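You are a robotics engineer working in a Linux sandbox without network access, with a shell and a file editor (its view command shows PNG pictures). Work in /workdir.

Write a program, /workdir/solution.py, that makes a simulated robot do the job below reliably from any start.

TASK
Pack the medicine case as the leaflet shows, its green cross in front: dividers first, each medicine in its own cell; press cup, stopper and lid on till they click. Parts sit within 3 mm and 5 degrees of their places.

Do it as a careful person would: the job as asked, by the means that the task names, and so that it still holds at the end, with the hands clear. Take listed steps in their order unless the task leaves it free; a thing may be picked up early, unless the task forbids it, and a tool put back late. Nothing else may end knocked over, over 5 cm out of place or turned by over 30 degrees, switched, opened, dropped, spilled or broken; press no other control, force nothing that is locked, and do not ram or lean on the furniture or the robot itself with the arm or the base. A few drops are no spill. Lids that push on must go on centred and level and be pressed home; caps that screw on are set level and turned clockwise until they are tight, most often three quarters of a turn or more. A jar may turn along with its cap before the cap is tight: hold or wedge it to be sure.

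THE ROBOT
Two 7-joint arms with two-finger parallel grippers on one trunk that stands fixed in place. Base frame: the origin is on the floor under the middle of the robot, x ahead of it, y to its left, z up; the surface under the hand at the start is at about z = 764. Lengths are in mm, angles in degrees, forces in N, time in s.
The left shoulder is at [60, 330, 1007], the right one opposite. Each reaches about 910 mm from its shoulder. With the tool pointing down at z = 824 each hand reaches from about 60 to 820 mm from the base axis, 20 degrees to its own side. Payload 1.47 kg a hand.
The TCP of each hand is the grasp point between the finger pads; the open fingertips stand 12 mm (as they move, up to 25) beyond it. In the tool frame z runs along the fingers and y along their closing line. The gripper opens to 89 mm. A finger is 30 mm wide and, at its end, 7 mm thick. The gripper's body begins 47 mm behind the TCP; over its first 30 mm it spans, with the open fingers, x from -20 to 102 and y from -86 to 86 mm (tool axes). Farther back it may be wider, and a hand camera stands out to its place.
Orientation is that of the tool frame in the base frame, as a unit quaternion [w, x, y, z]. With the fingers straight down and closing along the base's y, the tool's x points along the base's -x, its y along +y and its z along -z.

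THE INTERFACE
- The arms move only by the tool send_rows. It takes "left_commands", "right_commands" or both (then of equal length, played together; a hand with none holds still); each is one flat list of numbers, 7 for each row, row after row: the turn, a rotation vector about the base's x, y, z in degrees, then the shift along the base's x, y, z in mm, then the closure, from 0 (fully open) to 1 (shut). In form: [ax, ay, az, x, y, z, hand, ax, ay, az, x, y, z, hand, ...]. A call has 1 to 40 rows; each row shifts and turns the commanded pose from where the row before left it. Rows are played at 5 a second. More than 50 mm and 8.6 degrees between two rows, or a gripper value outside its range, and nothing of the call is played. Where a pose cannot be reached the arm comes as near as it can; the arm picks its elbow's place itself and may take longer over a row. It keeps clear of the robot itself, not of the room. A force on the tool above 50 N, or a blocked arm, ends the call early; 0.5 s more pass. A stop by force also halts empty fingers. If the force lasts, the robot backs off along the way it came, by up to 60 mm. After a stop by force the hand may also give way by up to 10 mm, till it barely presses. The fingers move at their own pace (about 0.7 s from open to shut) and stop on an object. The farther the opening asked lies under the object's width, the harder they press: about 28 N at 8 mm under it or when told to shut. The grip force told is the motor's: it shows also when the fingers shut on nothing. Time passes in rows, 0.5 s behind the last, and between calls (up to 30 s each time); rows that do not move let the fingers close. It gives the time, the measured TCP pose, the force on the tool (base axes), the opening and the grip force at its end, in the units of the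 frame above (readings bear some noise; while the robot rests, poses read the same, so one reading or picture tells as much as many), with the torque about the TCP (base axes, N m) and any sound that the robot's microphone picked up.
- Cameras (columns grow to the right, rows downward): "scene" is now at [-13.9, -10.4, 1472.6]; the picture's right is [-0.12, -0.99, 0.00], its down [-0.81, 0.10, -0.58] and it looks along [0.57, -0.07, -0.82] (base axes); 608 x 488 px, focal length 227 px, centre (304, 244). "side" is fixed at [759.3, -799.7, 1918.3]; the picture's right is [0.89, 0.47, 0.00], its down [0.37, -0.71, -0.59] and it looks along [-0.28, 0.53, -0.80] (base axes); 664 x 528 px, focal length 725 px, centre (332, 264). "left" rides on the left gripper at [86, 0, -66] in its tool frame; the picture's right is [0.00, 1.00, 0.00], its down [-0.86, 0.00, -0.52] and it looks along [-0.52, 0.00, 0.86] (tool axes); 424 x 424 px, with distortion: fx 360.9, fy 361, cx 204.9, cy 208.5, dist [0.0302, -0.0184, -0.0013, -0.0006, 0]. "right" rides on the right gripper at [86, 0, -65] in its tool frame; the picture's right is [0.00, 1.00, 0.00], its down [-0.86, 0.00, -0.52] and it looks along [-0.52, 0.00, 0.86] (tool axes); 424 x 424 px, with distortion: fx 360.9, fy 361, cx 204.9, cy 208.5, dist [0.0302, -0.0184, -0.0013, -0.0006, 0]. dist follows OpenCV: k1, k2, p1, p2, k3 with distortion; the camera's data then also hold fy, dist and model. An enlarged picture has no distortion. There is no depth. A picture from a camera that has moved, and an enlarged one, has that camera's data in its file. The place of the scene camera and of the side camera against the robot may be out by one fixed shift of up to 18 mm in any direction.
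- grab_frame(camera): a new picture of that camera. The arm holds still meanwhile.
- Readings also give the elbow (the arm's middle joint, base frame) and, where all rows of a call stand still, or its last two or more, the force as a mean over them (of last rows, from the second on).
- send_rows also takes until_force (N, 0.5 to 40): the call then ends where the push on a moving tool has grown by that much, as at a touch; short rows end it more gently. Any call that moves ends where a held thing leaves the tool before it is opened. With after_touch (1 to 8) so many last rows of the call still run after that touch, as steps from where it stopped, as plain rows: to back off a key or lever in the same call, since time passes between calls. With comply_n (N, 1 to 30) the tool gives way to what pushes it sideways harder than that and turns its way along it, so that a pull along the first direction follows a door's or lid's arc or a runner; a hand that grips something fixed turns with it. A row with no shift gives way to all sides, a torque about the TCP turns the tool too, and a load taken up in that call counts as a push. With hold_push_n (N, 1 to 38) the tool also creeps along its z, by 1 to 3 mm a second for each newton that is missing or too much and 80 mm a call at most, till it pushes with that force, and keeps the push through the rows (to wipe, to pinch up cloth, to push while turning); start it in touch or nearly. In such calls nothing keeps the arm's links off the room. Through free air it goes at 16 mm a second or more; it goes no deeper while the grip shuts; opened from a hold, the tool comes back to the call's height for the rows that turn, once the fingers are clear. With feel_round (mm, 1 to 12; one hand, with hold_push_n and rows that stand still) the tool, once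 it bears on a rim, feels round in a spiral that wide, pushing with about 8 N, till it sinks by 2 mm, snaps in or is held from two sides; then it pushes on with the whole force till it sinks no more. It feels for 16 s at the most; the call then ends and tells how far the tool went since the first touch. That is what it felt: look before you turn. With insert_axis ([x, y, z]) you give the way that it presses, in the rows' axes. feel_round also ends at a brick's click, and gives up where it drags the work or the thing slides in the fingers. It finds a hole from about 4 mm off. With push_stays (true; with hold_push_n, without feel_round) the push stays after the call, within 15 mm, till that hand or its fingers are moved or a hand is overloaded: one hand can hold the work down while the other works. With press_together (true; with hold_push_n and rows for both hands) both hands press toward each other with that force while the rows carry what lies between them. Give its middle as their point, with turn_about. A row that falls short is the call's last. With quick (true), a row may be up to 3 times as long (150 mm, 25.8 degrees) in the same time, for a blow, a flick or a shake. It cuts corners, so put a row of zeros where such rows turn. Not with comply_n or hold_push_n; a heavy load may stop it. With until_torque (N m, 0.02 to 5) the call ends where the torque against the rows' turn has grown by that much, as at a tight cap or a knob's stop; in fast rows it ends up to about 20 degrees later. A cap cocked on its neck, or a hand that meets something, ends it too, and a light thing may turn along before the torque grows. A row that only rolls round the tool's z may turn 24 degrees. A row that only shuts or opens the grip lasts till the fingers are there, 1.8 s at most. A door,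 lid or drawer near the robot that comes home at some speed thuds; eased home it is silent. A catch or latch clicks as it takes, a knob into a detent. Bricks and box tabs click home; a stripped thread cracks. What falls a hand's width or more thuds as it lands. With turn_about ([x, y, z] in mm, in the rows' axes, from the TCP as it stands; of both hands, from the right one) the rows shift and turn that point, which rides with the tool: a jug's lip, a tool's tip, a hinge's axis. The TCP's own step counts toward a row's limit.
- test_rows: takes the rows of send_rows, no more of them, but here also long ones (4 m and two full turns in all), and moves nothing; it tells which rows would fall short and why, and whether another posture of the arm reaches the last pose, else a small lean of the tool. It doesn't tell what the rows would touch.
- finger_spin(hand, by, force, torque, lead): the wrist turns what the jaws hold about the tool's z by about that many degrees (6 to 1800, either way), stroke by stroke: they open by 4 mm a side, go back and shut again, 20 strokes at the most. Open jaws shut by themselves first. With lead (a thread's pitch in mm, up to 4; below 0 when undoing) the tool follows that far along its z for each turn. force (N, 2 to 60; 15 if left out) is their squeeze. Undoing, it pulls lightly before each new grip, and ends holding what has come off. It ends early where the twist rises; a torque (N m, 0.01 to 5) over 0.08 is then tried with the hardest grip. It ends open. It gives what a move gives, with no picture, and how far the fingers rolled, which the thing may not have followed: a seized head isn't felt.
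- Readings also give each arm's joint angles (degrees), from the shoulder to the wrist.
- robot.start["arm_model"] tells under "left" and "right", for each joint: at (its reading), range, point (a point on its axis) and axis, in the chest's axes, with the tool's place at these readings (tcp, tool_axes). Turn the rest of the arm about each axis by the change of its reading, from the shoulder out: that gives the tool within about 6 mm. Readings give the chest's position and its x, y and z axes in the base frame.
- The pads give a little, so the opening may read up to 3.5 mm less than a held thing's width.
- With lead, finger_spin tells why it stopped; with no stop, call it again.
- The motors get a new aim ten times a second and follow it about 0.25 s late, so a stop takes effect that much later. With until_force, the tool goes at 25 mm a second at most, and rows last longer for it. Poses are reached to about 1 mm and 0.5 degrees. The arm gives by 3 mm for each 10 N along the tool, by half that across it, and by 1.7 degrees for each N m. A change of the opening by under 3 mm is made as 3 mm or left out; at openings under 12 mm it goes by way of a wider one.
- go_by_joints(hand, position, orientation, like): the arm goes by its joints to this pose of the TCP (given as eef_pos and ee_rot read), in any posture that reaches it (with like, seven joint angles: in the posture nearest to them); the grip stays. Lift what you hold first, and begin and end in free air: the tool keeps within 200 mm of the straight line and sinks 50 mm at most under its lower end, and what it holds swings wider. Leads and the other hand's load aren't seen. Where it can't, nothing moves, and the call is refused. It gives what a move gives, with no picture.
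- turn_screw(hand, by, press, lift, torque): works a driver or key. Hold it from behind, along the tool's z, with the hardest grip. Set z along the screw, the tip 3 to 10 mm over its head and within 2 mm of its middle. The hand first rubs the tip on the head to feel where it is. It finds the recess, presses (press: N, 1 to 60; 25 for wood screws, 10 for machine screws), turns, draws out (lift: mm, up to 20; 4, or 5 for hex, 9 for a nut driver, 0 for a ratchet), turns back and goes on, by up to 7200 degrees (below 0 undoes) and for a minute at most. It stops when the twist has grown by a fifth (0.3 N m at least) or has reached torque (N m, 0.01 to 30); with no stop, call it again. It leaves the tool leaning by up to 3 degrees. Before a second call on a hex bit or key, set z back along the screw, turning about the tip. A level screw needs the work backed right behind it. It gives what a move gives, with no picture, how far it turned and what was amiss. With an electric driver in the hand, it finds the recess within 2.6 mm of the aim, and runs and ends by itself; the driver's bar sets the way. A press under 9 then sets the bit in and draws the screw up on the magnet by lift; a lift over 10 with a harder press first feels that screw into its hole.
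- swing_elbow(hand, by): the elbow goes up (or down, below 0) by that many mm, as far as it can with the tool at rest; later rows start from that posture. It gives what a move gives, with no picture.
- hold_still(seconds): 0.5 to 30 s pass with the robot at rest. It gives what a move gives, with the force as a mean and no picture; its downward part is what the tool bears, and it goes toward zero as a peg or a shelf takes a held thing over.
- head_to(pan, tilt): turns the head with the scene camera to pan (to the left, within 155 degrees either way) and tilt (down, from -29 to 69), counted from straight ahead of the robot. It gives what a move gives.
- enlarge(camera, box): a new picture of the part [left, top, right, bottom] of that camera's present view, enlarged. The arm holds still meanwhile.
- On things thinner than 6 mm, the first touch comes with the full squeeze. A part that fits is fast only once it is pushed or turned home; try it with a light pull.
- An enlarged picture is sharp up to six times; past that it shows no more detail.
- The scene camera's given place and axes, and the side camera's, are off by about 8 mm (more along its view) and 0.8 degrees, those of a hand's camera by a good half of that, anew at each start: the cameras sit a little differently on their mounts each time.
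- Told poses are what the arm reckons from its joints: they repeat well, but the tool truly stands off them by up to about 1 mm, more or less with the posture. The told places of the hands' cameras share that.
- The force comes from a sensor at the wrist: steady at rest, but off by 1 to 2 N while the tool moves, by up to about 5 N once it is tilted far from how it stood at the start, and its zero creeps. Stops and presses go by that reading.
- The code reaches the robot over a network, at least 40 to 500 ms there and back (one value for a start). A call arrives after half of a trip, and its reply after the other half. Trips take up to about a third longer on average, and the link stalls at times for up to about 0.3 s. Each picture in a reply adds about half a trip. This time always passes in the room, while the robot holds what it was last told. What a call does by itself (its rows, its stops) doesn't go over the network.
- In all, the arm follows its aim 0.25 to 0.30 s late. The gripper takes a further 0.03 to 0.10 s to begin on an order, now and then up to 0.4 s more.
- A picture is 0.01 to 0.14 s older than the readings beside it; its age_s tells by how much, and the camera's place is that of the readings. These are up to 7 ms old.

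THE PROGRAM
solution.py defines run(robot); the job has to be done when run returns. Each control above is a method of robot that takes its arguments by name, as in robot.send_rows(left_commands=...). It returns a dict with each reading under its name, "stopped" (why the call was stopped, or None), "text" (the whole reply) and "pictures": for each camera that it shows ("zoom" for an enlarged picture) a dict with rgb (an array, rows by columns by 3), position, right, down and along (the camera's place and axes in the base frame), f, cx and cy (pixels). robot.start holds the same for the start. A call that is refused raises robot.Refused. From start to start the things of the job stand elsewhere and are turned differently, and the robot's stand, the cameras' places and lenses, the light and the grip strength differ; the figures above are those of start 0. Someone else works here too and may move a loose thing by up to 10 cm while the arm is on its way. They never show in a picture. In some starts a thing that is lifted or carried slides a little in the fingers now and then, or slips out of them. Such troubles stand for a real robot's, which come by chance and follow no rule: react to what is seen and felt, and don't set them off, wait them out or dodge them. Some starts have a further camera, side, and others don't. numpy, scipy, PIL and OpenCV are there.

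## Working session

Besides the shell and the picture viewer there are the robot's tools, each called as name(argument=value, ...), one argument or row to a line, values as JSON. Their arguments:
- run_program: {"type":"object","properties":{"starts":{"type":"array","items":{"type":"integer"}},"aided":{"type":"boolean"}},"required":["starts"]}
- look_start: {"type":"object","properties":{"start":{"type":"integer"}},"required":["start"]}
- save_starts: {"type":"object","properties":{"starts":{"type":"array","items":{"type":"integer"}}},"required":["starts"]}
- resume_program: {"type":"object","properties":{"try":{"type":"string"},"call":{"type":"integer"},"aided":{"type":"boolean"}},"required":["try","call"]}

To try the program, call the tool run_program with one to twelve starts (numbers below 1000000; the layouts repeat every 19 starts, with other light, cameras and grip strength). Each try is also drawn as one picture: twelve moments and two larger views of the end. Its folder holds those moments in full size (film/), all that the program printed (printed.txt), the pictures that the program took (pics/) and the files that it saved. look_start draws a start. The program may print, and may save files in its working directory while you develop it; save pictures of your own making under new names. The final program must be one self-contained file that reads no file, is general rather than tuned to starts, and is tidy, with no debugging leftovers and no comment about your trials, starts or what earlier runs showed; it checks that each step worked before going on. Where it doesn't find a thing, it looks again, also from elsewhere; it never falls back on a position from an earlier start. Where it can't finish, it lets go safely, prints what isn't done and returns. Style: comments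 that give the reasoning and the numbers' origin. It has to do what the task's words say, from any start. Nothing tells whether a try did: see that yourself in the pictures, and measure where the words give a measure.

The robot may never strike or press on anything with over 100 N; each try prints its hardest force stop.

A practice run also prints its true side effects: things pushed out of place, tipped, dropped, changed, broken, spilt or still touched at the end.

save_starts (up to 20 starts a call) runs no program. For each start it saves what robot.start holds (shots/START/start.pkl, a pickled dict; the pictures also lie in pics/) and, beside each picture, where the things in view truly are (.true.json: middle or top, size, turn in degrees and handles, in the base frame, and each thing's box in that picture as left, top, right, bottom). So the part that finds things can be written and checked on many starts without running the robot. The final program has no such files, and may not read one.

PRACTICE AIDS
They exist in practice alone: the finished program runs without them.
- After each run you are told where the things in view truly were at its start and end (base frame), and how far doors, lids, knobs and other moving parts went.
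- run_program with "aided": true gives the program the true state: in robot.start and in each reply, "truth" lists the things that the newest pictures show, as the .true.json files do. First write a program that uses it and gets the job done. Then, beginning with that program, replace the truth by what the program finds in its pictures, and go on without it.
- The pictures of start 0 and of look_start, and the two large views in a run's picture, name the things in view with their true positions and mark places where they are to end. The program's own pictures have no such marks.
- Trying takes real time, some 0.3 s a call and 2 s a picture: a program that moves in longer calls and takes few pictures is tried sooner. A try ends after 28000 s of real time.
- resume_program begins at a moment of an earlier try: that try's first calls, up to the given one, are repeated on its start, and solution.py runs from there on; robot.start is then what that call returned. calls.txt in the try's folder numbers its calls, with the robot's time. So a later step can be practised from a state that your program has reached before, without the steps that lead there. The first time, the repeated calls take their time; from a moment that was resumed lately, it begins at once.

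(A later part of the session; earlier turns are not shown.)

```bash
cd /workdir; python3 - <<'E'
import json,pickle
for i in range(19):
    s=pickle.load(open(f'shots/{i}/start.pkl','rb'))
    print('== start',i, list(s['pictures']), s['left_eef_pos'], s['right_eef_pos'],s['head pan, tilt'], {c:(p['f']) for c,p in s['pictures'].items()})
    t=json.load(open(f'shots/{i}/pics/000_scene.true.json'))
    out=[]
    for th in t['things']:
        if 'size' not in th: out.append(str(th)); continue
        if th['name']=='short divider' and any('short' in o for o in out): continue
        out.append('%s(%d,%d,%d%s%s)'%(th['name'].split()[0] if 'case' not in th['name'] else th['name'],*th['centre'], ' T%d'%th['tilt'] if th['tilt'] else '', ' y%d'%th['yaw'] if (th['tilt'] or 'case' in th['name'] or 'div' in th['name']) else ''))
    print('  ',' '.join(out))
sizes={}
for i in range(19):
    t=json.load(open(f'shots/{i}/pics/000_scene.true.json'))
    for th in t['things']:
        sizes.setdefault(th['name'],set()).add(tuple(th.get('size',())))
print(sizes)
E
```

```text
== start 0 ['scene', 'right', 'left', 'side'] [385.1, 72.2, 1072.2] [353.9, -166.4, 1103.1] [-6.8, 54.8] {'scene': 227.4, 'right': 360.9, 'left': 360.9, 'side': 725.3}
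   long(535,300,789 y-90) short(370,220,789 y-90) cough(435,-334,809) gauze(329,-218,803) tablet(271,-287,782 T90 y-90) plaster(398,-154,804) eye(339,-108,805) saline(503,-386,804) lotion(363,-474,784 T90 y180) balm(429,-223,802) dosing(736,-257,774) tube(552,-282,782) case lid(585,10,814 y-90) medicine case(430,10,792 y-90)
== start 1 ['scene', 'right', 'left', 'side'] [385.3, 71.2, 1055.1] [377.3, -325.9, 1081.6] [-13.1, 51.0] {'scene': 285.7, 'right': 360.9, 'left': 360.9, 'side': 574.1}
   long(585,200,789 y-90) short(420,120,789 y-90) cough(501,-508,809) gauze(376,-309,803) tablet(374,-184,801) plaster(380,-505,804) eye(654,-492,805) saline(356,-385,801 T15 y63) lotion(531,-431,810) balm(538,-245,802) dosing(601,-294,782) tube(708,-242,779 T30 y-36) case lid(635,-90,814 y-90) medicine case(480,-90,792 y-90)
== start 2 ['scene', 'right', 'left', 'side'] [388.3, 54.0, 1083.9] [380.2, -263.2, 1099.5] [-7.7, 46.3] {'scene': 305.5, 'right': 360.9, 'left': 360.9, 'side': 534.2}
   long(685,200,789 y-90) short(520,120,789 y-90) cough(646,-509,809) gauze(582,-305,803) tablet(481,-407,801) plaster(664,-333,804) eye(475,-225,805) saline(613,-395,804) lotion(645,-259,810) balm(513,-319,802) dosing(786,-337,782) tube(795,-260,782) case lid(735,-90,814 y-90) medicine case(580,-90,792 y-90)
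== start 3 ['scene', 'right', 'left', 'side'] [391.8, 245.7, 1045.5] [469.6, -644.0, 1017.1] [4.3, 48.1] {'scene': 251.6, 'right': 360.9, 'left': 360.9, 'side': 556.0}
   long(685,400,789 y-90) short(520,320,789 y-90) cough(655,-183,809) gauze(479,-193,803) tablet(486,-22,801) plaster(500,-270,804) eye(718,-295,805) saline(608,-278,804) lotion(562,-146,810) balm(568,-61,802) dosing(796,-168,782) tube(692,-92,782) case lid(735,110,814 y-90) {'name': 'yellow t-shirt', 'centre': [562.0, -700.0, 786.0], 'corners': [[668.0, -669.0, 774.0], [506.0, -584.0, 769.0], [451.0, -718.0, 779.0], [565.0, -796.0, 781.0]], 'top_z': 829.0, 'own_corners': [[511.0, -723.0, 767.0], [566.0, -694.0, 766.0], [594.0, -762.0, 765.0], [518.0, -585.0, 765.0]], 'lies_open': 0.22, 'neck': [607.0, -665.0, 766.0], 'box': [492, 242, 568, 295]}
== start 4 ['scene', 'right', 'left', 'side'] [353.7, 168.1, 1112.5] [419.3, -196.5, 1077.3] [-0.1, 49.5] {'scene': 229.5, 'right': 360.9, 'left': 360.9, 'side': 725.3}
   long(635,350,789 y-90) short(470,270,789 y-90) cough(484,-88,809) gauze(614,-178,803) tablet(428,-283,801) plaster(438,-171,804) eye(495,-245,805) saline(559,-113,804) lotion(557,-264,810) balm(495,-175,802) dosing(686,-217,782) tube(688,-286,782) case lid(685,60,814 y-90) medicine case(530,60,792 y-90)
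== start 5 ['scene', 'right', 'left', 'side'] [387.3, 63.0, 1059.1] [478.7, -451.0, 1019.2] [-14.7, 54.2] {'scene': 237.6, 'right': 360.9, 'left': 360.9, 'side': 588.7}
   long(535,200,789 y-90) short(370,120,789 y-90) cough(448,-507,809) gauze(333,-382,803) tablet(485,-395,801) plaster(308,-213,802 T16 y-117) eye(357,-443,805) saline(424,-254,804) lotion(348,-575,784 T90 y3) balm(334,-276,802) dosing(552,-348,782) tube(657,-383,780 T34 y-80) case lid(585,-90,814 y-90) medicine case(430,-90,792 y-90)
== start 6 ['scene', 'right', 'left', 'side'] [401.2, 230.9, 1114.9] [453.3, -664.3, 1064.2] [-9.4, 52.1] {'scene': 282.6, 'right': 360.9, 'left': 360.9, 'side': 725.3}
   long(685,350,789 y-90) short(520,270,789 y-90) cough(574,-159,809) gauze(488,-289,803) tablet(605,-251,801) plaster(668,-115,804) eye(481,-204,805) saline(458,-54,802 T17 y140) lotion(549,-418,784 T90 y-178) balm(649,-181,802) dosing(761,-204,782) tube(772,-100,782) case lid(735,60,814 y-90) {'name': 'yellow t-shirt', 'centre': [562.0, -750.0, 786.0], 'corners': [[668.0, -719.0, 774.0], [506.0, -634.0, 769.0], [451.0, -768.0, 779.0], [565.0, -846.0, 781.0]], 'top_z': 829.0, 'own_corners': [[511.0, -773.0, 767.0], [566.0, -744.0, 766.0], [594.0, -812.0, 765.0], [518.0, -635.0, 765.0]], 'lies_open': 0.22, 'neck': [607.0, -715.0, 766.0], 'box': [465, 192, 536, 241]}
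== start 7 ['scene', 'right', 'left', 'side'] [356.2, 162.8, 1105.6] [430.7, -239.4, 1111.1] [-3.6, 49.2] {'scene': 280.7, 'right': 360.9, 'left': 360.9, 'side': 570.1}
   long(585,350,789 y-90) short(420,270,789 y-90) cough(558,-319,809) gauze(386,-36,803) tablet(469,-357,801) plaster(388,-261,804) eye(515,-125,805) saline(545,-240,804) lotion(381,-114,810) balm(458,-279,802) dosing(706,-204,780 T29 y-58) tube(697,-115,782) case lid(635,60,814 y-90) medicine case(480,60,792 y-90)
== start 8 ['scene', 'right', 'left', 'side'] [378.6, 98.5, 1102.3] [389.3, -249.2, 1119.9] [-5.7, 53.9] {'scene': 233.0, 'right': 360.9, 'left': 360.9, 'side': 559.4}
   long(535,250,789 y-90) short(370,170,789 y-90) cough(323,-242,809) gauze(355,-180,803) tablet(616,-445,801) plaster(423,-185,804) eye(339,-305,805) saline(460,-298,804) lotion(355,-452,810) balm(511,-421,802) dosing(686,-326,774) tube(642,-226,782) case lid(585,-40,814 y-90) medicine case(430,-40,792 y-90)
== start 9 ['scene', 'right', 'left', 'side'] [366.6, 138.8, 1080.8] [410.5, -214.0, 1094.6] [-9.5, 51.3] {'scene': 262.4, 'right': 360.9, 'left': 360.9, 'side': 485.7}
   long(585,250,789 y-90) short(420,170,789 y-90) cough(397,-527,784 T90 y-2) gauze(516,-190,803) tablet(447,-236,801) plaster(471,-312,804) eye(465,-425,805) saline(382,-154,804) lotion(374,-351,810) balm(382,-240,802) dosing(609,-372,782) tube(745,-327,774) case lid(635,-40,814 y-90) medicine case(480,-40,792 y-90)
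== start 10 ['scene', 'right', 'left', 'side'] [384.0, 76.9, 1120.7] [357.5, -293.5, 1103.5] [-12.8, 53.1] {'scene': 248.0, 'right': 360.9, 'left': 360.9, 'side': 476.9}
   long(535,200,789 y-90) short(370,120,789 y-90) cough(352,-273,809) gauze(337,-207,803) tablet(338,-439,801) plaster(499,-317,804) eye(403,-564,781 T90 y-2) saline(453,-239,804) lotion(621,-493,810) balm(372,-346,802) dosing(685,-370,774) tube(535,-240,782) case lid(585,-90,814 y-90) medicine case(430,-90,792 y-90)
== start 11 ['scene', 'right', 'left', 'side'] [447.7, 115.7, 1031.2] [413.9, -207.2, 1021.6] [-3.1, 53.7] {'scene': 290.0, 'right': 360.9, 'left': 360.9, 'side': 725.3}
   long(535,300,789 y-90) short(370,220,789 y-90) cough(588,-399,809) gauze(331,-174,803) tablet(492,-328,801) plaster(331,-82,804) eye(403,-395,805) saline(497,-227,804) lotion(395,-138,810) balm(425,-236,802) dosing(578,-169,782) tube(699,-239,774) case lid(585,10,814 y-90) medicine case(430,10,792 y-90)
== start 12 ['scene', 'right', 'left', 'side'] [441.1, 141.6, 1044.2] [380.0, -263.4, 1089.1] [-7.3, 41.6] {'scene': 307.4, 'right': 360.9, 'left': 360.9, 'side': 554.5}
   long(685,200,789 y-90) short(520,120,789 y-90) cough(477,-460,809) gauze(493,-381,803) tablet(635,-395,801) plaster(483,-184,804) eye(621,-467,805) saline(652,-331,804) lotion(597,-265,810) balm(487,-276,802) dosing(786,-212,782) tube(689,-261,782) case lid(738,-65,814 y-96) medicine case(580,-90,792 y-90)
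== start 13 ['scene', 'right', 'left', 'side'] [450.3, 107.9, 1024.3] [417.0, -199.1, 1031.5] [-7.1, 51.5] {'scene': 277.7, 'right': 360.9, 'left': 360.9, 'side': 505.9}
   long(585,250,789 y-90) short(420,170,789 y-90) cough(462,-335,809) gauze(382,-306,803) tablet(529,-197,801) plaster(390,-364,804) eye(385,-177,805) saline(461,-248,804) lotion(480,-421,810) balm(448,-188,802) dosing(594,-213,782) tube(767,-368,774) case lid(635,-40,814 y-90) medicine case(480,-40,792 y-90)
== start 14 ['scene', 'right', 'left', 'side'] [370.4, 126.0, 1109.5] [341.8, -191.2, 1110.7] [-4.2, 46.4] {'scene': 298.1, 'right': 360.9, 'left': 360.9, 'side': 590.2}
   long(685,250,789 y-90) short(520,170,789 y-90) cough(476,-283,809) gauze(562,-179,803) tablet(591,-419,801) plaster(552,-238,804) eye(424,-352,781 T91 y86) saline(453,-130,801 T17 y-97) lotion(472,-436,810) balm(549,-347,802) dosing(808,-290,779 T24 y-132) tube(765,-190,782) case lid(735,-40,814 y-90) medicine case(580,-40,792 y-90)
== start 15 ['scene', 'right', 'left', 'side'] [431.9, 165.9, 1049.1] [436.9, -151.9, 1039.8] [6.7, 41.9] {'scene': 238.9, 'right': 360.9, 'left': 360.9, 'side': 725.3}
   long(735,350,789 y-90) short(570,270,789 y-90) cough(528,-244,809) gauze(620,-159,803) tablet(706,-231,801) plaster(678,-125,804) eye(527,-344,805) saline(678,-339,804) lotion(610,-244,810) balm(529,-150,802) dosing(840,-112,782) tube(798,-166,782) case lid(785,60,814 y-90) medicine case(630,60,792 y-90)
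== start 16 ['scene', 'right', 'left', 'side'] [443.2, 134.2, 1061.4] [350.7, -605.3, 1092.0] [-14.3, 54.0] {'scene': 275.5, 'right': 360.9, 'left': 360.9, 'side': 684.4}
   long(735,300,789 y-90) short(570,220,789 y-90) cough(605,-310,809) gauze(628,-164,803) tablet(526,-261,801) plaster(685,-225,804) eye(607,-247,805) saline(685,-155,804) lotion(564,-473,784 T90 y-3) balm(539,-193,802) dosing(828,-151,782) tube(748,-263,782) case lid(785,10,814 y-90) medicine case(630,10,792 y-90)
== start 17 ['scene', 'right', 'left', 'side'] [431.5, 166.8, 1021.7] [357.5, -157.8, 1092.6] [-2.4, 50.7] {'scene': 232.6, 'right': 360.9, 'left': 360.9, 'side': 499.0}
   long(635,350,789 y-90) short(470,270,789 y-90) cough(600,-352,809) gauze(429,-289,803) tablet(555,-282,801) plaster(405,-89,801 T14 y127) eye(494,-92,805) saline(503,-156,804) lotion(526,-416,784 T90 y178) balm(435,-164,802) dosing(749,-239,782) tube(723,-147,782) case lid(685,60,814 y-90) medicine case(530,60,792 y-90)
== start 18 ['scene', 'right', 'left', 'side'] [440.8, 140.9, 1065.2] [298.1, -652.2, 1038.9] [-19.8, 39.0] {'scene': 227.4, 'right': 360.9, 'left': 360.9, 'side': 600.8}
   long(685,200,789 y-90) short(520,120,789 y-90) cough(644,-500,809) gauze(514,-230,803) tablet(635,-395,801) plaster(607,-316,804) eye(517,-393,805) saline(575,-262,804) lotion(557,-494,810) balm(515,-324,802) dosing(783,-294,782) tube(768,-435,782) case lid(735,-90,814 y-90) medicine case(580,-90,792 y-90)
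{'long divider': {(199.0, 3.0, 34.0)}, 'short divider': {(105.0, 3.0, 34.0)}, 'cough syrup bottle': {(40.0, 40.0, 74.0)}, 'gauze roll': {(36.0, 36.0, 62.0)}, 'tablet tube': {(36.0, 36.0, 58.0)}, 'plaster carton': {(31.0, 42.0, 64.0)}, 'eye drop bottle': {(35.0, 35.0, 66.0)}, 'saline carton': {(31.0, 42.0, 64.0)}, 'lotion bottle': {(40.0, 40.0, 76.0)}, 'balm jar': {(40.0, 40.0, 60.0)}, 'dosing cup': {(29.0, 29.0, 20.0)}, 'tube stopper': {(36.0, 36.0, 20.0)}, 'case lid': {(214.0, 120.0, 84.0)}, 'medicine case': {(206.0, 112.0, 40.0)}, 'yellow t-shirt': {()}}
```

```bash
cd /workdir; mkdir -p v; python3 - <<'E'
import cv2,numpy as np
ims=[cv2.imread(f'shots/{i}/pics/000_side.png') for i in range(19)]
for k in range(0,19,6):
    g=ims[k:k+6]
    while len(g)<6: g.append(np.zeros_like(ims[0]))
    cv2.imwrite(f'v/side{k}.png',np.vstack([np.hstack(g[:3]),np.hstack(g[3:])]))
ims=[cv2.imread(f'shots/{i}/pics/000_scene.png') for i in range(19)]
for k in range(0,19,6):
    g=ims[k:k+6]
    while len(g)<6: g.append(np.zeros_like(ims[0]))
    cv2.imwrite(f'v/scene{k}.png',np.vstack([np.hstack(g[:3]),np.hstack(g[3:])]))
E
```

```text
(no output)
```

View /workdir/v/side0.png

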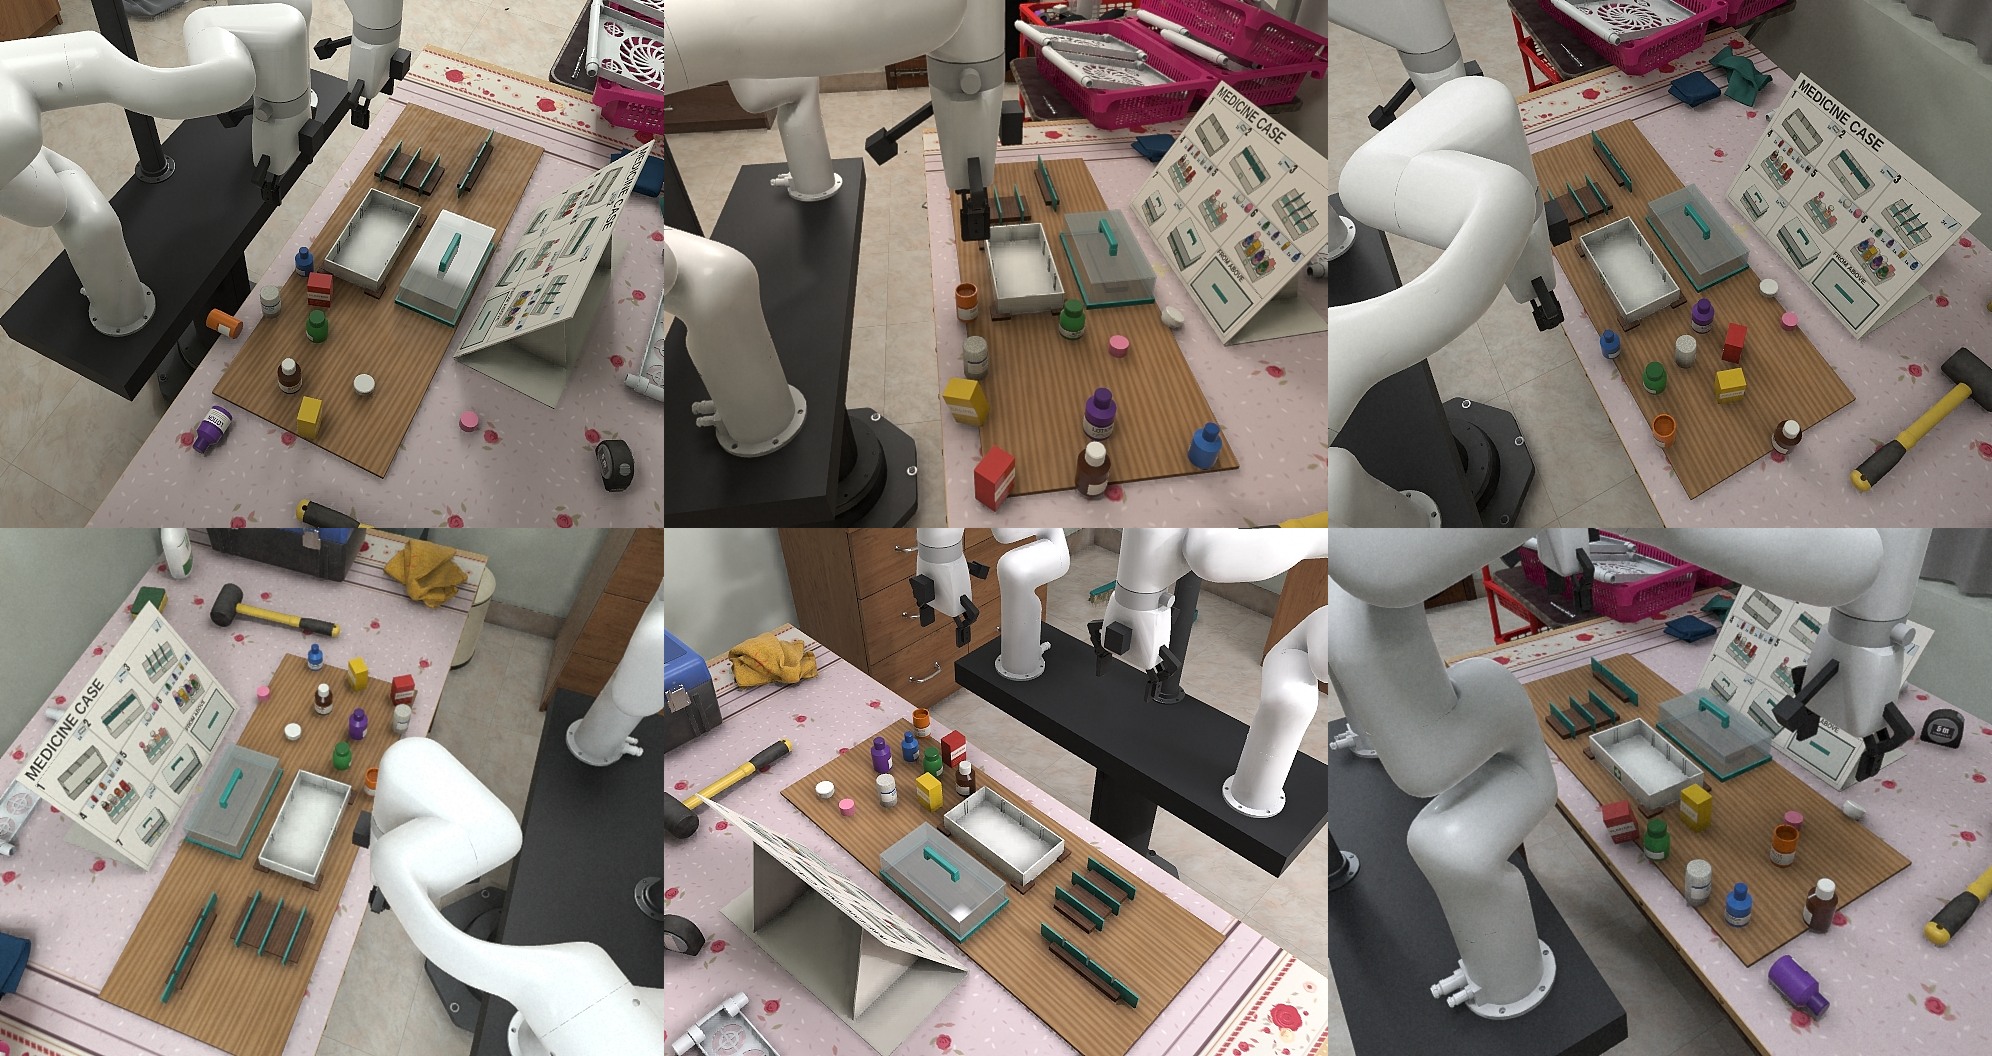

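View /workdir/v/scene0.png

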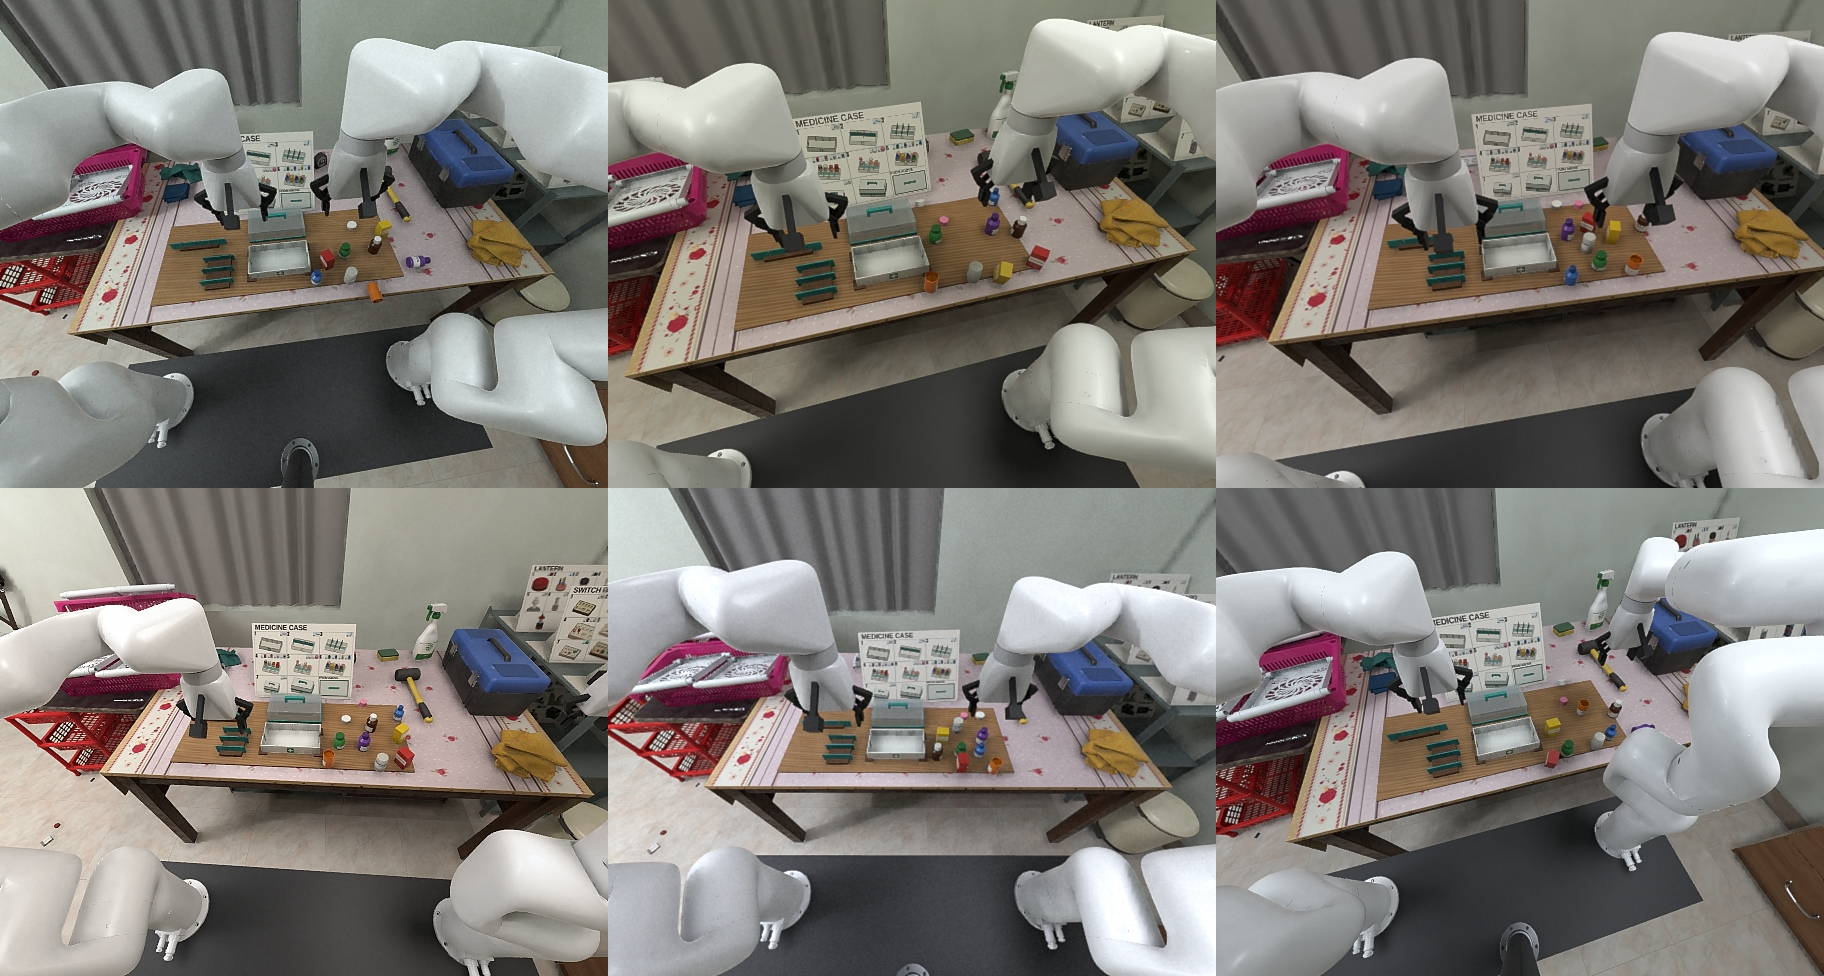

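look_start(
  start=2,
)

```text
t: 0.0
left_eef_pos: [388.3, 54.0, 1083.9]
left_ee_rot: [0.0, -0.001, 1.0, 0.0]
left_wrist_force: [0.0, 0.0, 0.0]
left_wrist_torque: [0.0, 0.0, 0.0]
left_gripper_width: 88.8
left_gripper_force: 0.1
left_joint angles: [34.1, -9.7, 5.4, 108.2, 0.9, 81.5, -140.7]
left_elbow: [58.8, 325.1, 1305.2]
right_eef_pos: [380.2, -263.2, 1099.5]
right_ee_rot: [0.0, 0.0, 1.0, 0.0]
right_wrist_force: [0.0, 0.0, 0.0]
right_wrist_torque: [0.0, 0.0, 0.0]
right_gripper_width: 88.8
right_gripper_force: 0.1
right_joint angles: [74.5, -43.6, -40.0, 120.5, -26.4, 95.0, -139.2]
right_elbow: [46.0, -506.2, 1247.0]
chest position: [0.1, 0.2, 1006.8]
chest axes: [[1.0, -0.0002, 0.0], [0.0002, 1.0, 0.0], [0.0, 0.0, 1.0]]
head pan, tilt: [-7.7, 46.3]
pictures: runs/002_start2/pics/000_scene.png, runs/002_start2/pics/000_right.png, runs/002_start2/pics/000_left.png, runs/002_start2/pics/000_side.png
```

```bash
cd /workdir; cat > solution.py <<'E'
import numpy as np
def proj(p,X):
    d=np.array(X,float)-p['position']
    return p['cx']+p['f']*d@p['right']/(d@p['along']), p['cy']+p['f']*d@p['down']/(d@p['along'])
def run(robot):
    s=robot.start
    T={t['name']:t for t in s['truth']}
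    print(s['truth'])
    p=s['pictures']['scene']
    c=np.array(T['case lid']['centre'])
    u,v=proj(p,c+[200,0,100])
    r=robot.enlarge(camera='scene',box=[int(u-60),int(v-55),int(u+60),int(v+50)])
    print(r['text']); print({k:(v.shape if k=='rgb' else v) for k,v in r['pictures']['zoom'].items()})
    for du in (-35,0,35):
        for dv in (-22,10):
            robot.enlarge(camera='scene',box=[int(u+du-25),int(v+dv-25),int(u+du+25),int(v+dv+25)])
    r=robot.head_to(pan=0,tilt=50)
    print(r['text'], list(r['pictures']))
    r=robot.send_rows(left_commands=[0,0,0,10,0,0,0]*3)
    print(r['text'], list(r['pictures']))
    print({k:v for k,v in r.items() if k not in ('text','pictures','truth')})
    r=robot.test_rows(left_commands=[0,0,0,600,0,0,0])
    print(r)
    r=robot.hold_still(seconds=0.5)
    print(r['text'], list(r['pictures']))
    print([a for a in dir(robot) if not a.startswith('_')])
E
```

```text
(no output)
```

run_program(
  starts=[3],
  aided=true,
)

```text
start 3: the program ran to its end; ended at 4 s after 11 calls; force stops 0; side effects: none; picture: runs/003_start3/film.png
truly, at the start (base frame, mm): long divider middle [685.0, 400.0, 789.0], turned -90.0 degrees; short divider middle [520.0, 320.0, 789.0], turned -90.0 degrees; short divider middle [565.0, 320.0, 789.0], turned -90.0 degrees; short divider middle [610.0, 320.0, 789.0], turned -90.0 degrees; cough syrup bottle middle [655.0, -183.0, 809.0], turned 166.0 degrees; gauze roll middle [479.0, -193.0, 803.0], turned -82.0 degrees; tablet tube middle [486.0, -22.0, 801.0], turned 127.0 degrees; plaster carton middle [500.0, -270.0, 804.0], turned 123.0 degrees; eye drop bottle middle [718.0, -295.0, 805.0], turned -169.0 degrees; saline carton middle [608.0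, -278.0, 804.0], turned 42.0 degrees; lotion bottle middle [562.0, -146.0, 810.0], turned -16.0 degrees; balm jar middle [568.0, -61.0, 802.0], turned 0.0 degrees; dosing cup middle [796.0, -168.0, 782.0], turned 17.0 degrees; tube stopper middle [692.0, -92.0, 782.0], turned 166.0 degrees; case lid middle [735.0, 110.0, 814.0], turned -90.0 degrees; yellow t-shirt middle [562.0, -700.0, 786.0], its own corners (two of the hem, then the upper outer ends) [[511.0, -723.0, 767.0], [566.0, -694.0, 766.0], [594.0, -762.0, 765.0], [518.0, -585.0, 765.0]], the middle of its top edge [607.0, -665.0, 766.0], 22% lying open
truly, at the end (base frame, mm): long divider middle [685.0, 400.0, 789.0], turned -90.0 degrees; short divider middle [520.0, 320.0, 789.0], turned -90.0 degrees; short divider middle [565.0, 320.0, 789.0], turned -90.0 degrees; short divider middle [610.0, 320.0, 789.0], turned -90.0 degrees; cough syrup bottle middle [655.0, -183.0, 809.0], turned 166.0 degrees; gauze roll middle [479.0, -193.0, 803.0], turned -82.0 degrees; tablet tube middle [486.0, -22.0, 801.0], turned 127.0 degrees; plaster carton middle [500.0, -270.0, 804.0], turned 123.0 degrees; eye drop bottle middle [718.0, -295.0, 805.0], turned -169.0 degrees; saline carton middle [608.0, -278.0, 804.0], turned 42.0 degrees; lotion bottle middle [562.0, -146.0, 810.0], turned -16.0 degrees; balm jar middle [568.0, -61.0, 802.0], turned 0.0 degrees; dosing cup middle [796.0, -168.0, 782.0], turned 17.0 degrees; tube stopper middle [692.0, -92.0, 782.0], turned 166.0 degrees; case lid middle [735.0, 110.0, 814.0], turned -90.0 degrees; yellow t-shirt middle [562.0, -700.0, 786.0], its own corners (two of the hem, then the upper outer ends) [[511.0, -723.0, 767.0], [566.0, -694.0, 766.0], [594.0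, -762.0, 765.0], [518.0, -585.0, 765.0]], the middle of its top edge [607.0, -665.0, 766.0], 22% lying open
_top_z': [772.0, 834.0]}, {'name': 'tablet tube', 'centre': [486.0, -22.0, 801.0], 'size': [36.0, 36.0, 58.0], 'yaw': 127.0, 'tilt': 0, 'foot_top_z': [772.0, 830.0]}, {'name': 'plaster carton', 'centre': [500.0, -270.0, 804.0], 'size': [31.0, 42.0, 64.0], 'yaw': 123.0, 'tilt': 0, 'foot_top_z': [772.0, 836.0]}, {'name': 'eye drop bottle', 'centre': [718.0, -295.0, 805.0], 'size': [35.0, 35.0, 66.0], 'yaw': -169.0, 'tilt': 0, 'foot_top_z': [772.0, 838.0]}, {'name': 'saline carton', 'centre': [608.0, -278.0, 804.0], 'size': [31.0, 42.0, 64.0], 'yaw': 42.0, 'tilt': 0, 'foot_top_z': [772.0, 836.0]}, {'name': 'lotion bottle', 'centre': [562.0, -146.0, 810.0], 'size': [40.0, 40.0, 76.0], 'yaw': -16.0, 'tilt': 0, 'foot_top_z': [772.0, 848.0]}, {'name': 'balm jar', 'centre': [568.0, -61.0, 802.0], 'size': [40.0, 40.0, 60.0], 'yaw': 0.0, 'tilt': 0, 'foot_top_z': [772.0, 832.0]}, {'name': 'dosing cup', 'centre': [796.0, -168.0, 782.0], 'size': [29.0, 29.0, 20.0], 'yaw': 17.0, 'tilt': 0, 'foot_top_z': [772.0, 791.0]}, {'name': 'tube stopper', 'centre': [692.0, -92.0, 782.0], 'size': [36.0, 36.0, 20.0], 'yaw': 166.0, 'tilt': 0, 'foot_top_z': [772.0, 792.0]}, {'name': 'case lid', 'centre': [735.0, 110.0, 814.0], 'size': [214.0, 120.0, 84.0], 'yaw': -90.0, 'tilt': 0, 'foot_top_z': [772.0, 856.0]}, {'name': 'yellow t-shirt', 'centre': [562.0, -700.0, 786.0], 'corners': [[668.0, -669.0, 774.0], [506.0, -584.0, 769.0], [451.0, -718.0, 779.0], [565.0, -796.0, 781.0]], 'top_z': 829.0, 'own_corners': [[511.0, -723.0, 767.0], [566.0, -694.0, 766.0], [594.0, -762.0, 765.0], [518.0, -585.0, 765.0]], 'lies_open': 0.22, 'neck': [607.0, -665.0, 766.0]}], 'pictures': {}}
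t: 4.3
left_eef_pos: [421.3, 246.2, 1045.5]
left_ee_rot: [0.0, 0.001, 1.0, 0.0]
left_wrist_force: [0.0, 0.1, -0.2]
left_mean force: [0.09, 0.0, -0.12]
left_wrist_torque: [-0.02, 0.01, 0.0]
left_gripper_width: 88.9
left_gripper_force: 0.0
left_joint angles: [78.0, -36.9, -49.1, 123.4, -27.1, 83.6, -141.4]
left_elbow: [68.0, 482.8, 1262.0]
right_eef_pos: [469.6, -644.1, 1017.1]
right_ee_rot: [0.0, 0.0, 1.0, 0.0]
right_wrist_force: [0.0, 0.1, -0.1]
right_mean force: [0.1, 0.12, -0.02]
right_wrist_torque: [-0.01, 0.0, 0.0]
right_gripper_width: 88.9
right_gripper_force: 0.1
right_joint angles: [-12.1, 8.3, -27.3, 99.6, 4.0, 73.0, 139.6]
right_elbow: [141.8, -372.1, 1290.1]
chest position: [0.1, 0.1, 1007.0]
chest axes: [[1.0, 0.0, 0.0], [0.0, 1.0, 0.0], [0.0, 0.0, 1.0]]
head pan, tilt: [0.0, 50.1] []
['Refused', 'start']
```

```bash
cd /workdir; ls runs/003_start3 runs/003_start3/*/; cat runs/003_start3/calls.txt; cut -c1-1500 runs/003_start3/printed.txt | grep -v '^\(left\|right\|chest\)'
```

```text
runs/003_start3:
calls.txt
film
film.png
pics
printed.txt
solution.py

runs/003_start3/film/:
00_0s.png
01_0s.png
02_0s.png
03_0s.png
04_0s.png
05_0s.png
06_4s.png
07_4s.png
08_4s.png
09_4s.png
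10_4s.png
11_4s.png

runs/003_start3/pics/:
000_left.json
000_left.png
000_right.json
000_right.png
000_scene.json
000_scene.png
000_side.json
000_side.png
001_zoom.json
001_zoom.png
002_zoom.json
002_zoom.png
003_zoom.json
003_zoom.png
004_zoom.json
004_zoom.png
005_zoom.json
005_zoom.png
006_zoom.json
006_zoom.png
007_zoom.json
007_zoom.png
1 0.1 s enlarge
2 0.2 s enlarge
3 0.3 s enlarge
4 0.4 s enlarge
5 0.5 s enlarge
6 0.6 s enlarge
7 0.7 s enlarge
8 1.9 s head_to
9 3.2 s send_rows
10 3.3 s test_rows
11 4.3 s hold_still
[{'name': 'long divider', 'centre': [685.0, 400.0, 789.0], 'size': [199.0, 3.0, 34.0], 'yaw': -90.0, 'tilt': 0, 'foot_top_z': [772.0, 806.0]}, {'name': 'short divider', 'centre': [520.0, 320.0, 789.0], 'size': [105.0, 3.0, 34.0], 'yaw': -90.0, 'tilt': 0, 'foot_top_z': [772.0, 806.0]}, {'name': 'short divider', 'centre': [565.0, 320.0, 789.0], 'size': [105.0, 3.0, 34.0], 'yaw': -90.0, 'tilt': 0, 'foot_top_z': [772.0, 806.0]}, {'name': 'short divider', 'centre': [610.0, 320.0, 789.0], 'size': [105.0, 3.0, 34.0], 'yaw': -90.0, 'tilt': 0, 'foot_top_z': [772.0, 806.0]}, {'name': 'cough syrup bottle', 'centre': [655.0, -183.0, 809.0], 'size': [40.0, 40.0, 74.0], 'yaw': 166.0, 'tilt': 0, 'foot_top_z': [772.0, 846.0]}, {'name': 'gauze roll', 'centre': [479.0, -193.0, 803.0], 'size': [36.0, 36.0, 62.0], 'yaw': -82.0, 'tilt': 0, 'foot_top_z': [772.0, 834.0]}, {'name': 'tablet tube', 'centre': [486.0, -22.0, 801.0], 'size': [36.0, 36.0, 58.0], 'yaw': 127.0, 'tilt': 0, 'foot_top_z': [772.0, 830.0]}, {'name': 'plaster carton', 'centre': [500.0, -270.0, 804.0], 'size': [31.0, 42.0, 64.0], 'yaw': 123.0, 'tilt': 0, 'foot_top_z': [772.0, 836.0]}, {'name': 'eye drop bottle', 'centre': [718.0, -295.0, 805.0], 'size': [35.0, 35.0, 66.0], 'yaw': -169.0, 'tilt': 0, 'foot_top_z':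 [772.0, 838.0]}, {'name': 'saline carton', 'centre': [608.0, -278.0, 804.0], 'size': [31.0, 42.0, 64.0], 'yaw': 42.0, 'tilt': 0, 'foot_top_z': [772.0, 836.0]}, {'name': 'lotion bottle', 'centre': [562.0, -146.0, 810.0], 's
4.65 times; it has an f, cx and cy of its own
{'position': array([  -4.6,    7.3, 1483.4]), 'right': array([ 0.0756, -0.9971,  0.    ]), 'down': array([-0.7427, -0.0563, -0.6673]), 'along': array([ 0.6654,  0.0505, -0.7448]), 'f': 1169.5, 'cx': 341.2, 'cy': 618.1, 'age_s': 0.035, 'rgb': (488, 608, 3)}
t: 1.9
head pan, tilt: [0.0, 50.0] []
t: 3.2
head pan, tilt: [0.0, 50.1] []
{'stopped': None, 't': 3.2, 'left_eef_pos': [421.3, 246.0, 1045.4], 'left_ee_rot': [0.0, 0.001, 1.0, 0.0], 'left_wrist_force': [0.3, 0.0, -0.2], 'left_wrist_torque': [-0.01, 0.04, 0.01], 'left_gripper_width': 88.9, 'left_gripper_force': 0.0, 'left_joint angles': [78.1, -36.8, -49.1, 123.4, -27.1, 83.6, -141.4], 'left_elbow': [68.0, 482.8, 1262.0], 'right_eef_pos': [469.5, -644.0, 1017.1], 'right_ee_rot': [0.0, 0.0, 1.0, 0.0], 'right_wrist_force': [0.1, 0.1, -0.1], 'right_wrist_torque': [0.0, 0.0, 0.0], 'right_gripper_width': 88.9, 'right_gripper_force': 0.1, 'right_joint angles': [-12.1, 8.3, -27.3, 99.7, 4.0, 73.0, 139.6], 'right_elbow': [141.0, -372.0, 1290.0], "left joints allow a turn about the tool's z of": [80.0, -340.0], 'chest position': [0.1, 0.1, 1007.0], 'chest axes': [[1.0, 0.0, 0.0], [0.0, 1.0, 0.0], [0.0, 0.0, 1.0]], 'head pan, tilt': [0.0, 50.1]}
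{'stopped': None, 'text': 'left hand would fall short: row 1 (row 1: joint 1 at its end (1 is at the shoulder); short by 308.0 mm and 0.0 degrees; no clear posture reaches the last pose from here)', 'left hand would fall short': 'row 1 (row 1: joint 1 at its end (1 is at the shoulder); short by 308.0 mm and 0.0 degrees; no clear posture reaches the last pose from here)', 'truth': [{'name': 'long divider', 'centre': [685.0, 400.0, 789.0], 'size': [199.0, 3.0, 34.0], 'yaw': -90.0, 'tilt': 0, 'foot_top_z': [772.0, 806.0]}, {'name': 'short divider', 'centre': [520.0, 320.0, 789.0], 'size': [105.0, 3.0, 34.0], 'yaw': -90.0, 'tilt': 0, 'foot_top_z': [772.0, 806.0]}, {'name': 'short divider', 'centre': [565.0, 320.0, 789.0], 'size': [105.0, 3.0, 34.0], 'yaw': -90.0, 'tilt': 0, 'foot_top_z': [772.0, 806.0]}, {'name': 'short divider', 'centre': [610.0, 320.0, 789.0], 'size': [105.0, 3.0, 34.0], 'yaw': -90.0, 'tilt': 0, 'foot_top_z': [772.0, 806.0]}, {'name': 'cough syrup bottle', 'centre': [655.0, -183.0, 809.0], 'size': [40.0, 40.0, 74.0], 'yaw': 166.0, 'tilt': 0, 'foot_top_z': [772.0, 846.0]}, {'name': 'gauze roll', 'centre': [479.0, -193.0, 803.0], 'size': [36.0, 36.0, 62.0], 'yaw': -82.0, 'tilt': 0, 'foot_top_z': [772.0, 834.0]}, {'name': 'tablet tube', 'centre': [486.0, -22.0, 801.0], 'size': [36.0, 36.0, 58.0], 'yaw': 127.0, 'tilt': 0, 'foot_top_z': [772.0, 830.0]}, {'name': 'plaster carton', 'centre': [500.0, -270.0, 804.0], 'size': [31.0, 42.0, 64.0], 'yaw': 123.0, 'tilt': 0, 
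t: 4.3
head pan, tilt: [0.0, 50.1] []
['Refused', 'start']
```

```bash
cd /workdir; python3 - <<'E'
import cv2,numpy as np
ims=[cv2.imread(f'runs/003_start3/pics/00{i}_zoom.png') for i in range(1,8)]
print([i.shape for i in ims])
cv2.imwrite('v/a.png',np.vstack([np.hstack([ims[1],ims[3],ims[5]]),np.hstack([ims[2],ims[4],ims[6]])]))
E
cat runs/003_start3/pics/002_zoom.json
```

```text
[(488, 608, 3), (488, 608, 3), (488, 608, 3), (488, 608, 3), (488, 608, 3), (488, 608, 3), (488, 608, 3)]
{"position": [-4.6, 7.4, 1483.4], "right": [0.0757, -0.9971, 0.0], "down": [-0.7427, -0.0564, -0.6673], "along": [0.6654, 0.0505, -0.7448], "f": 2456.0, "cx": 723.7, "cy": 1220.0, "age_s": 0.034}
```

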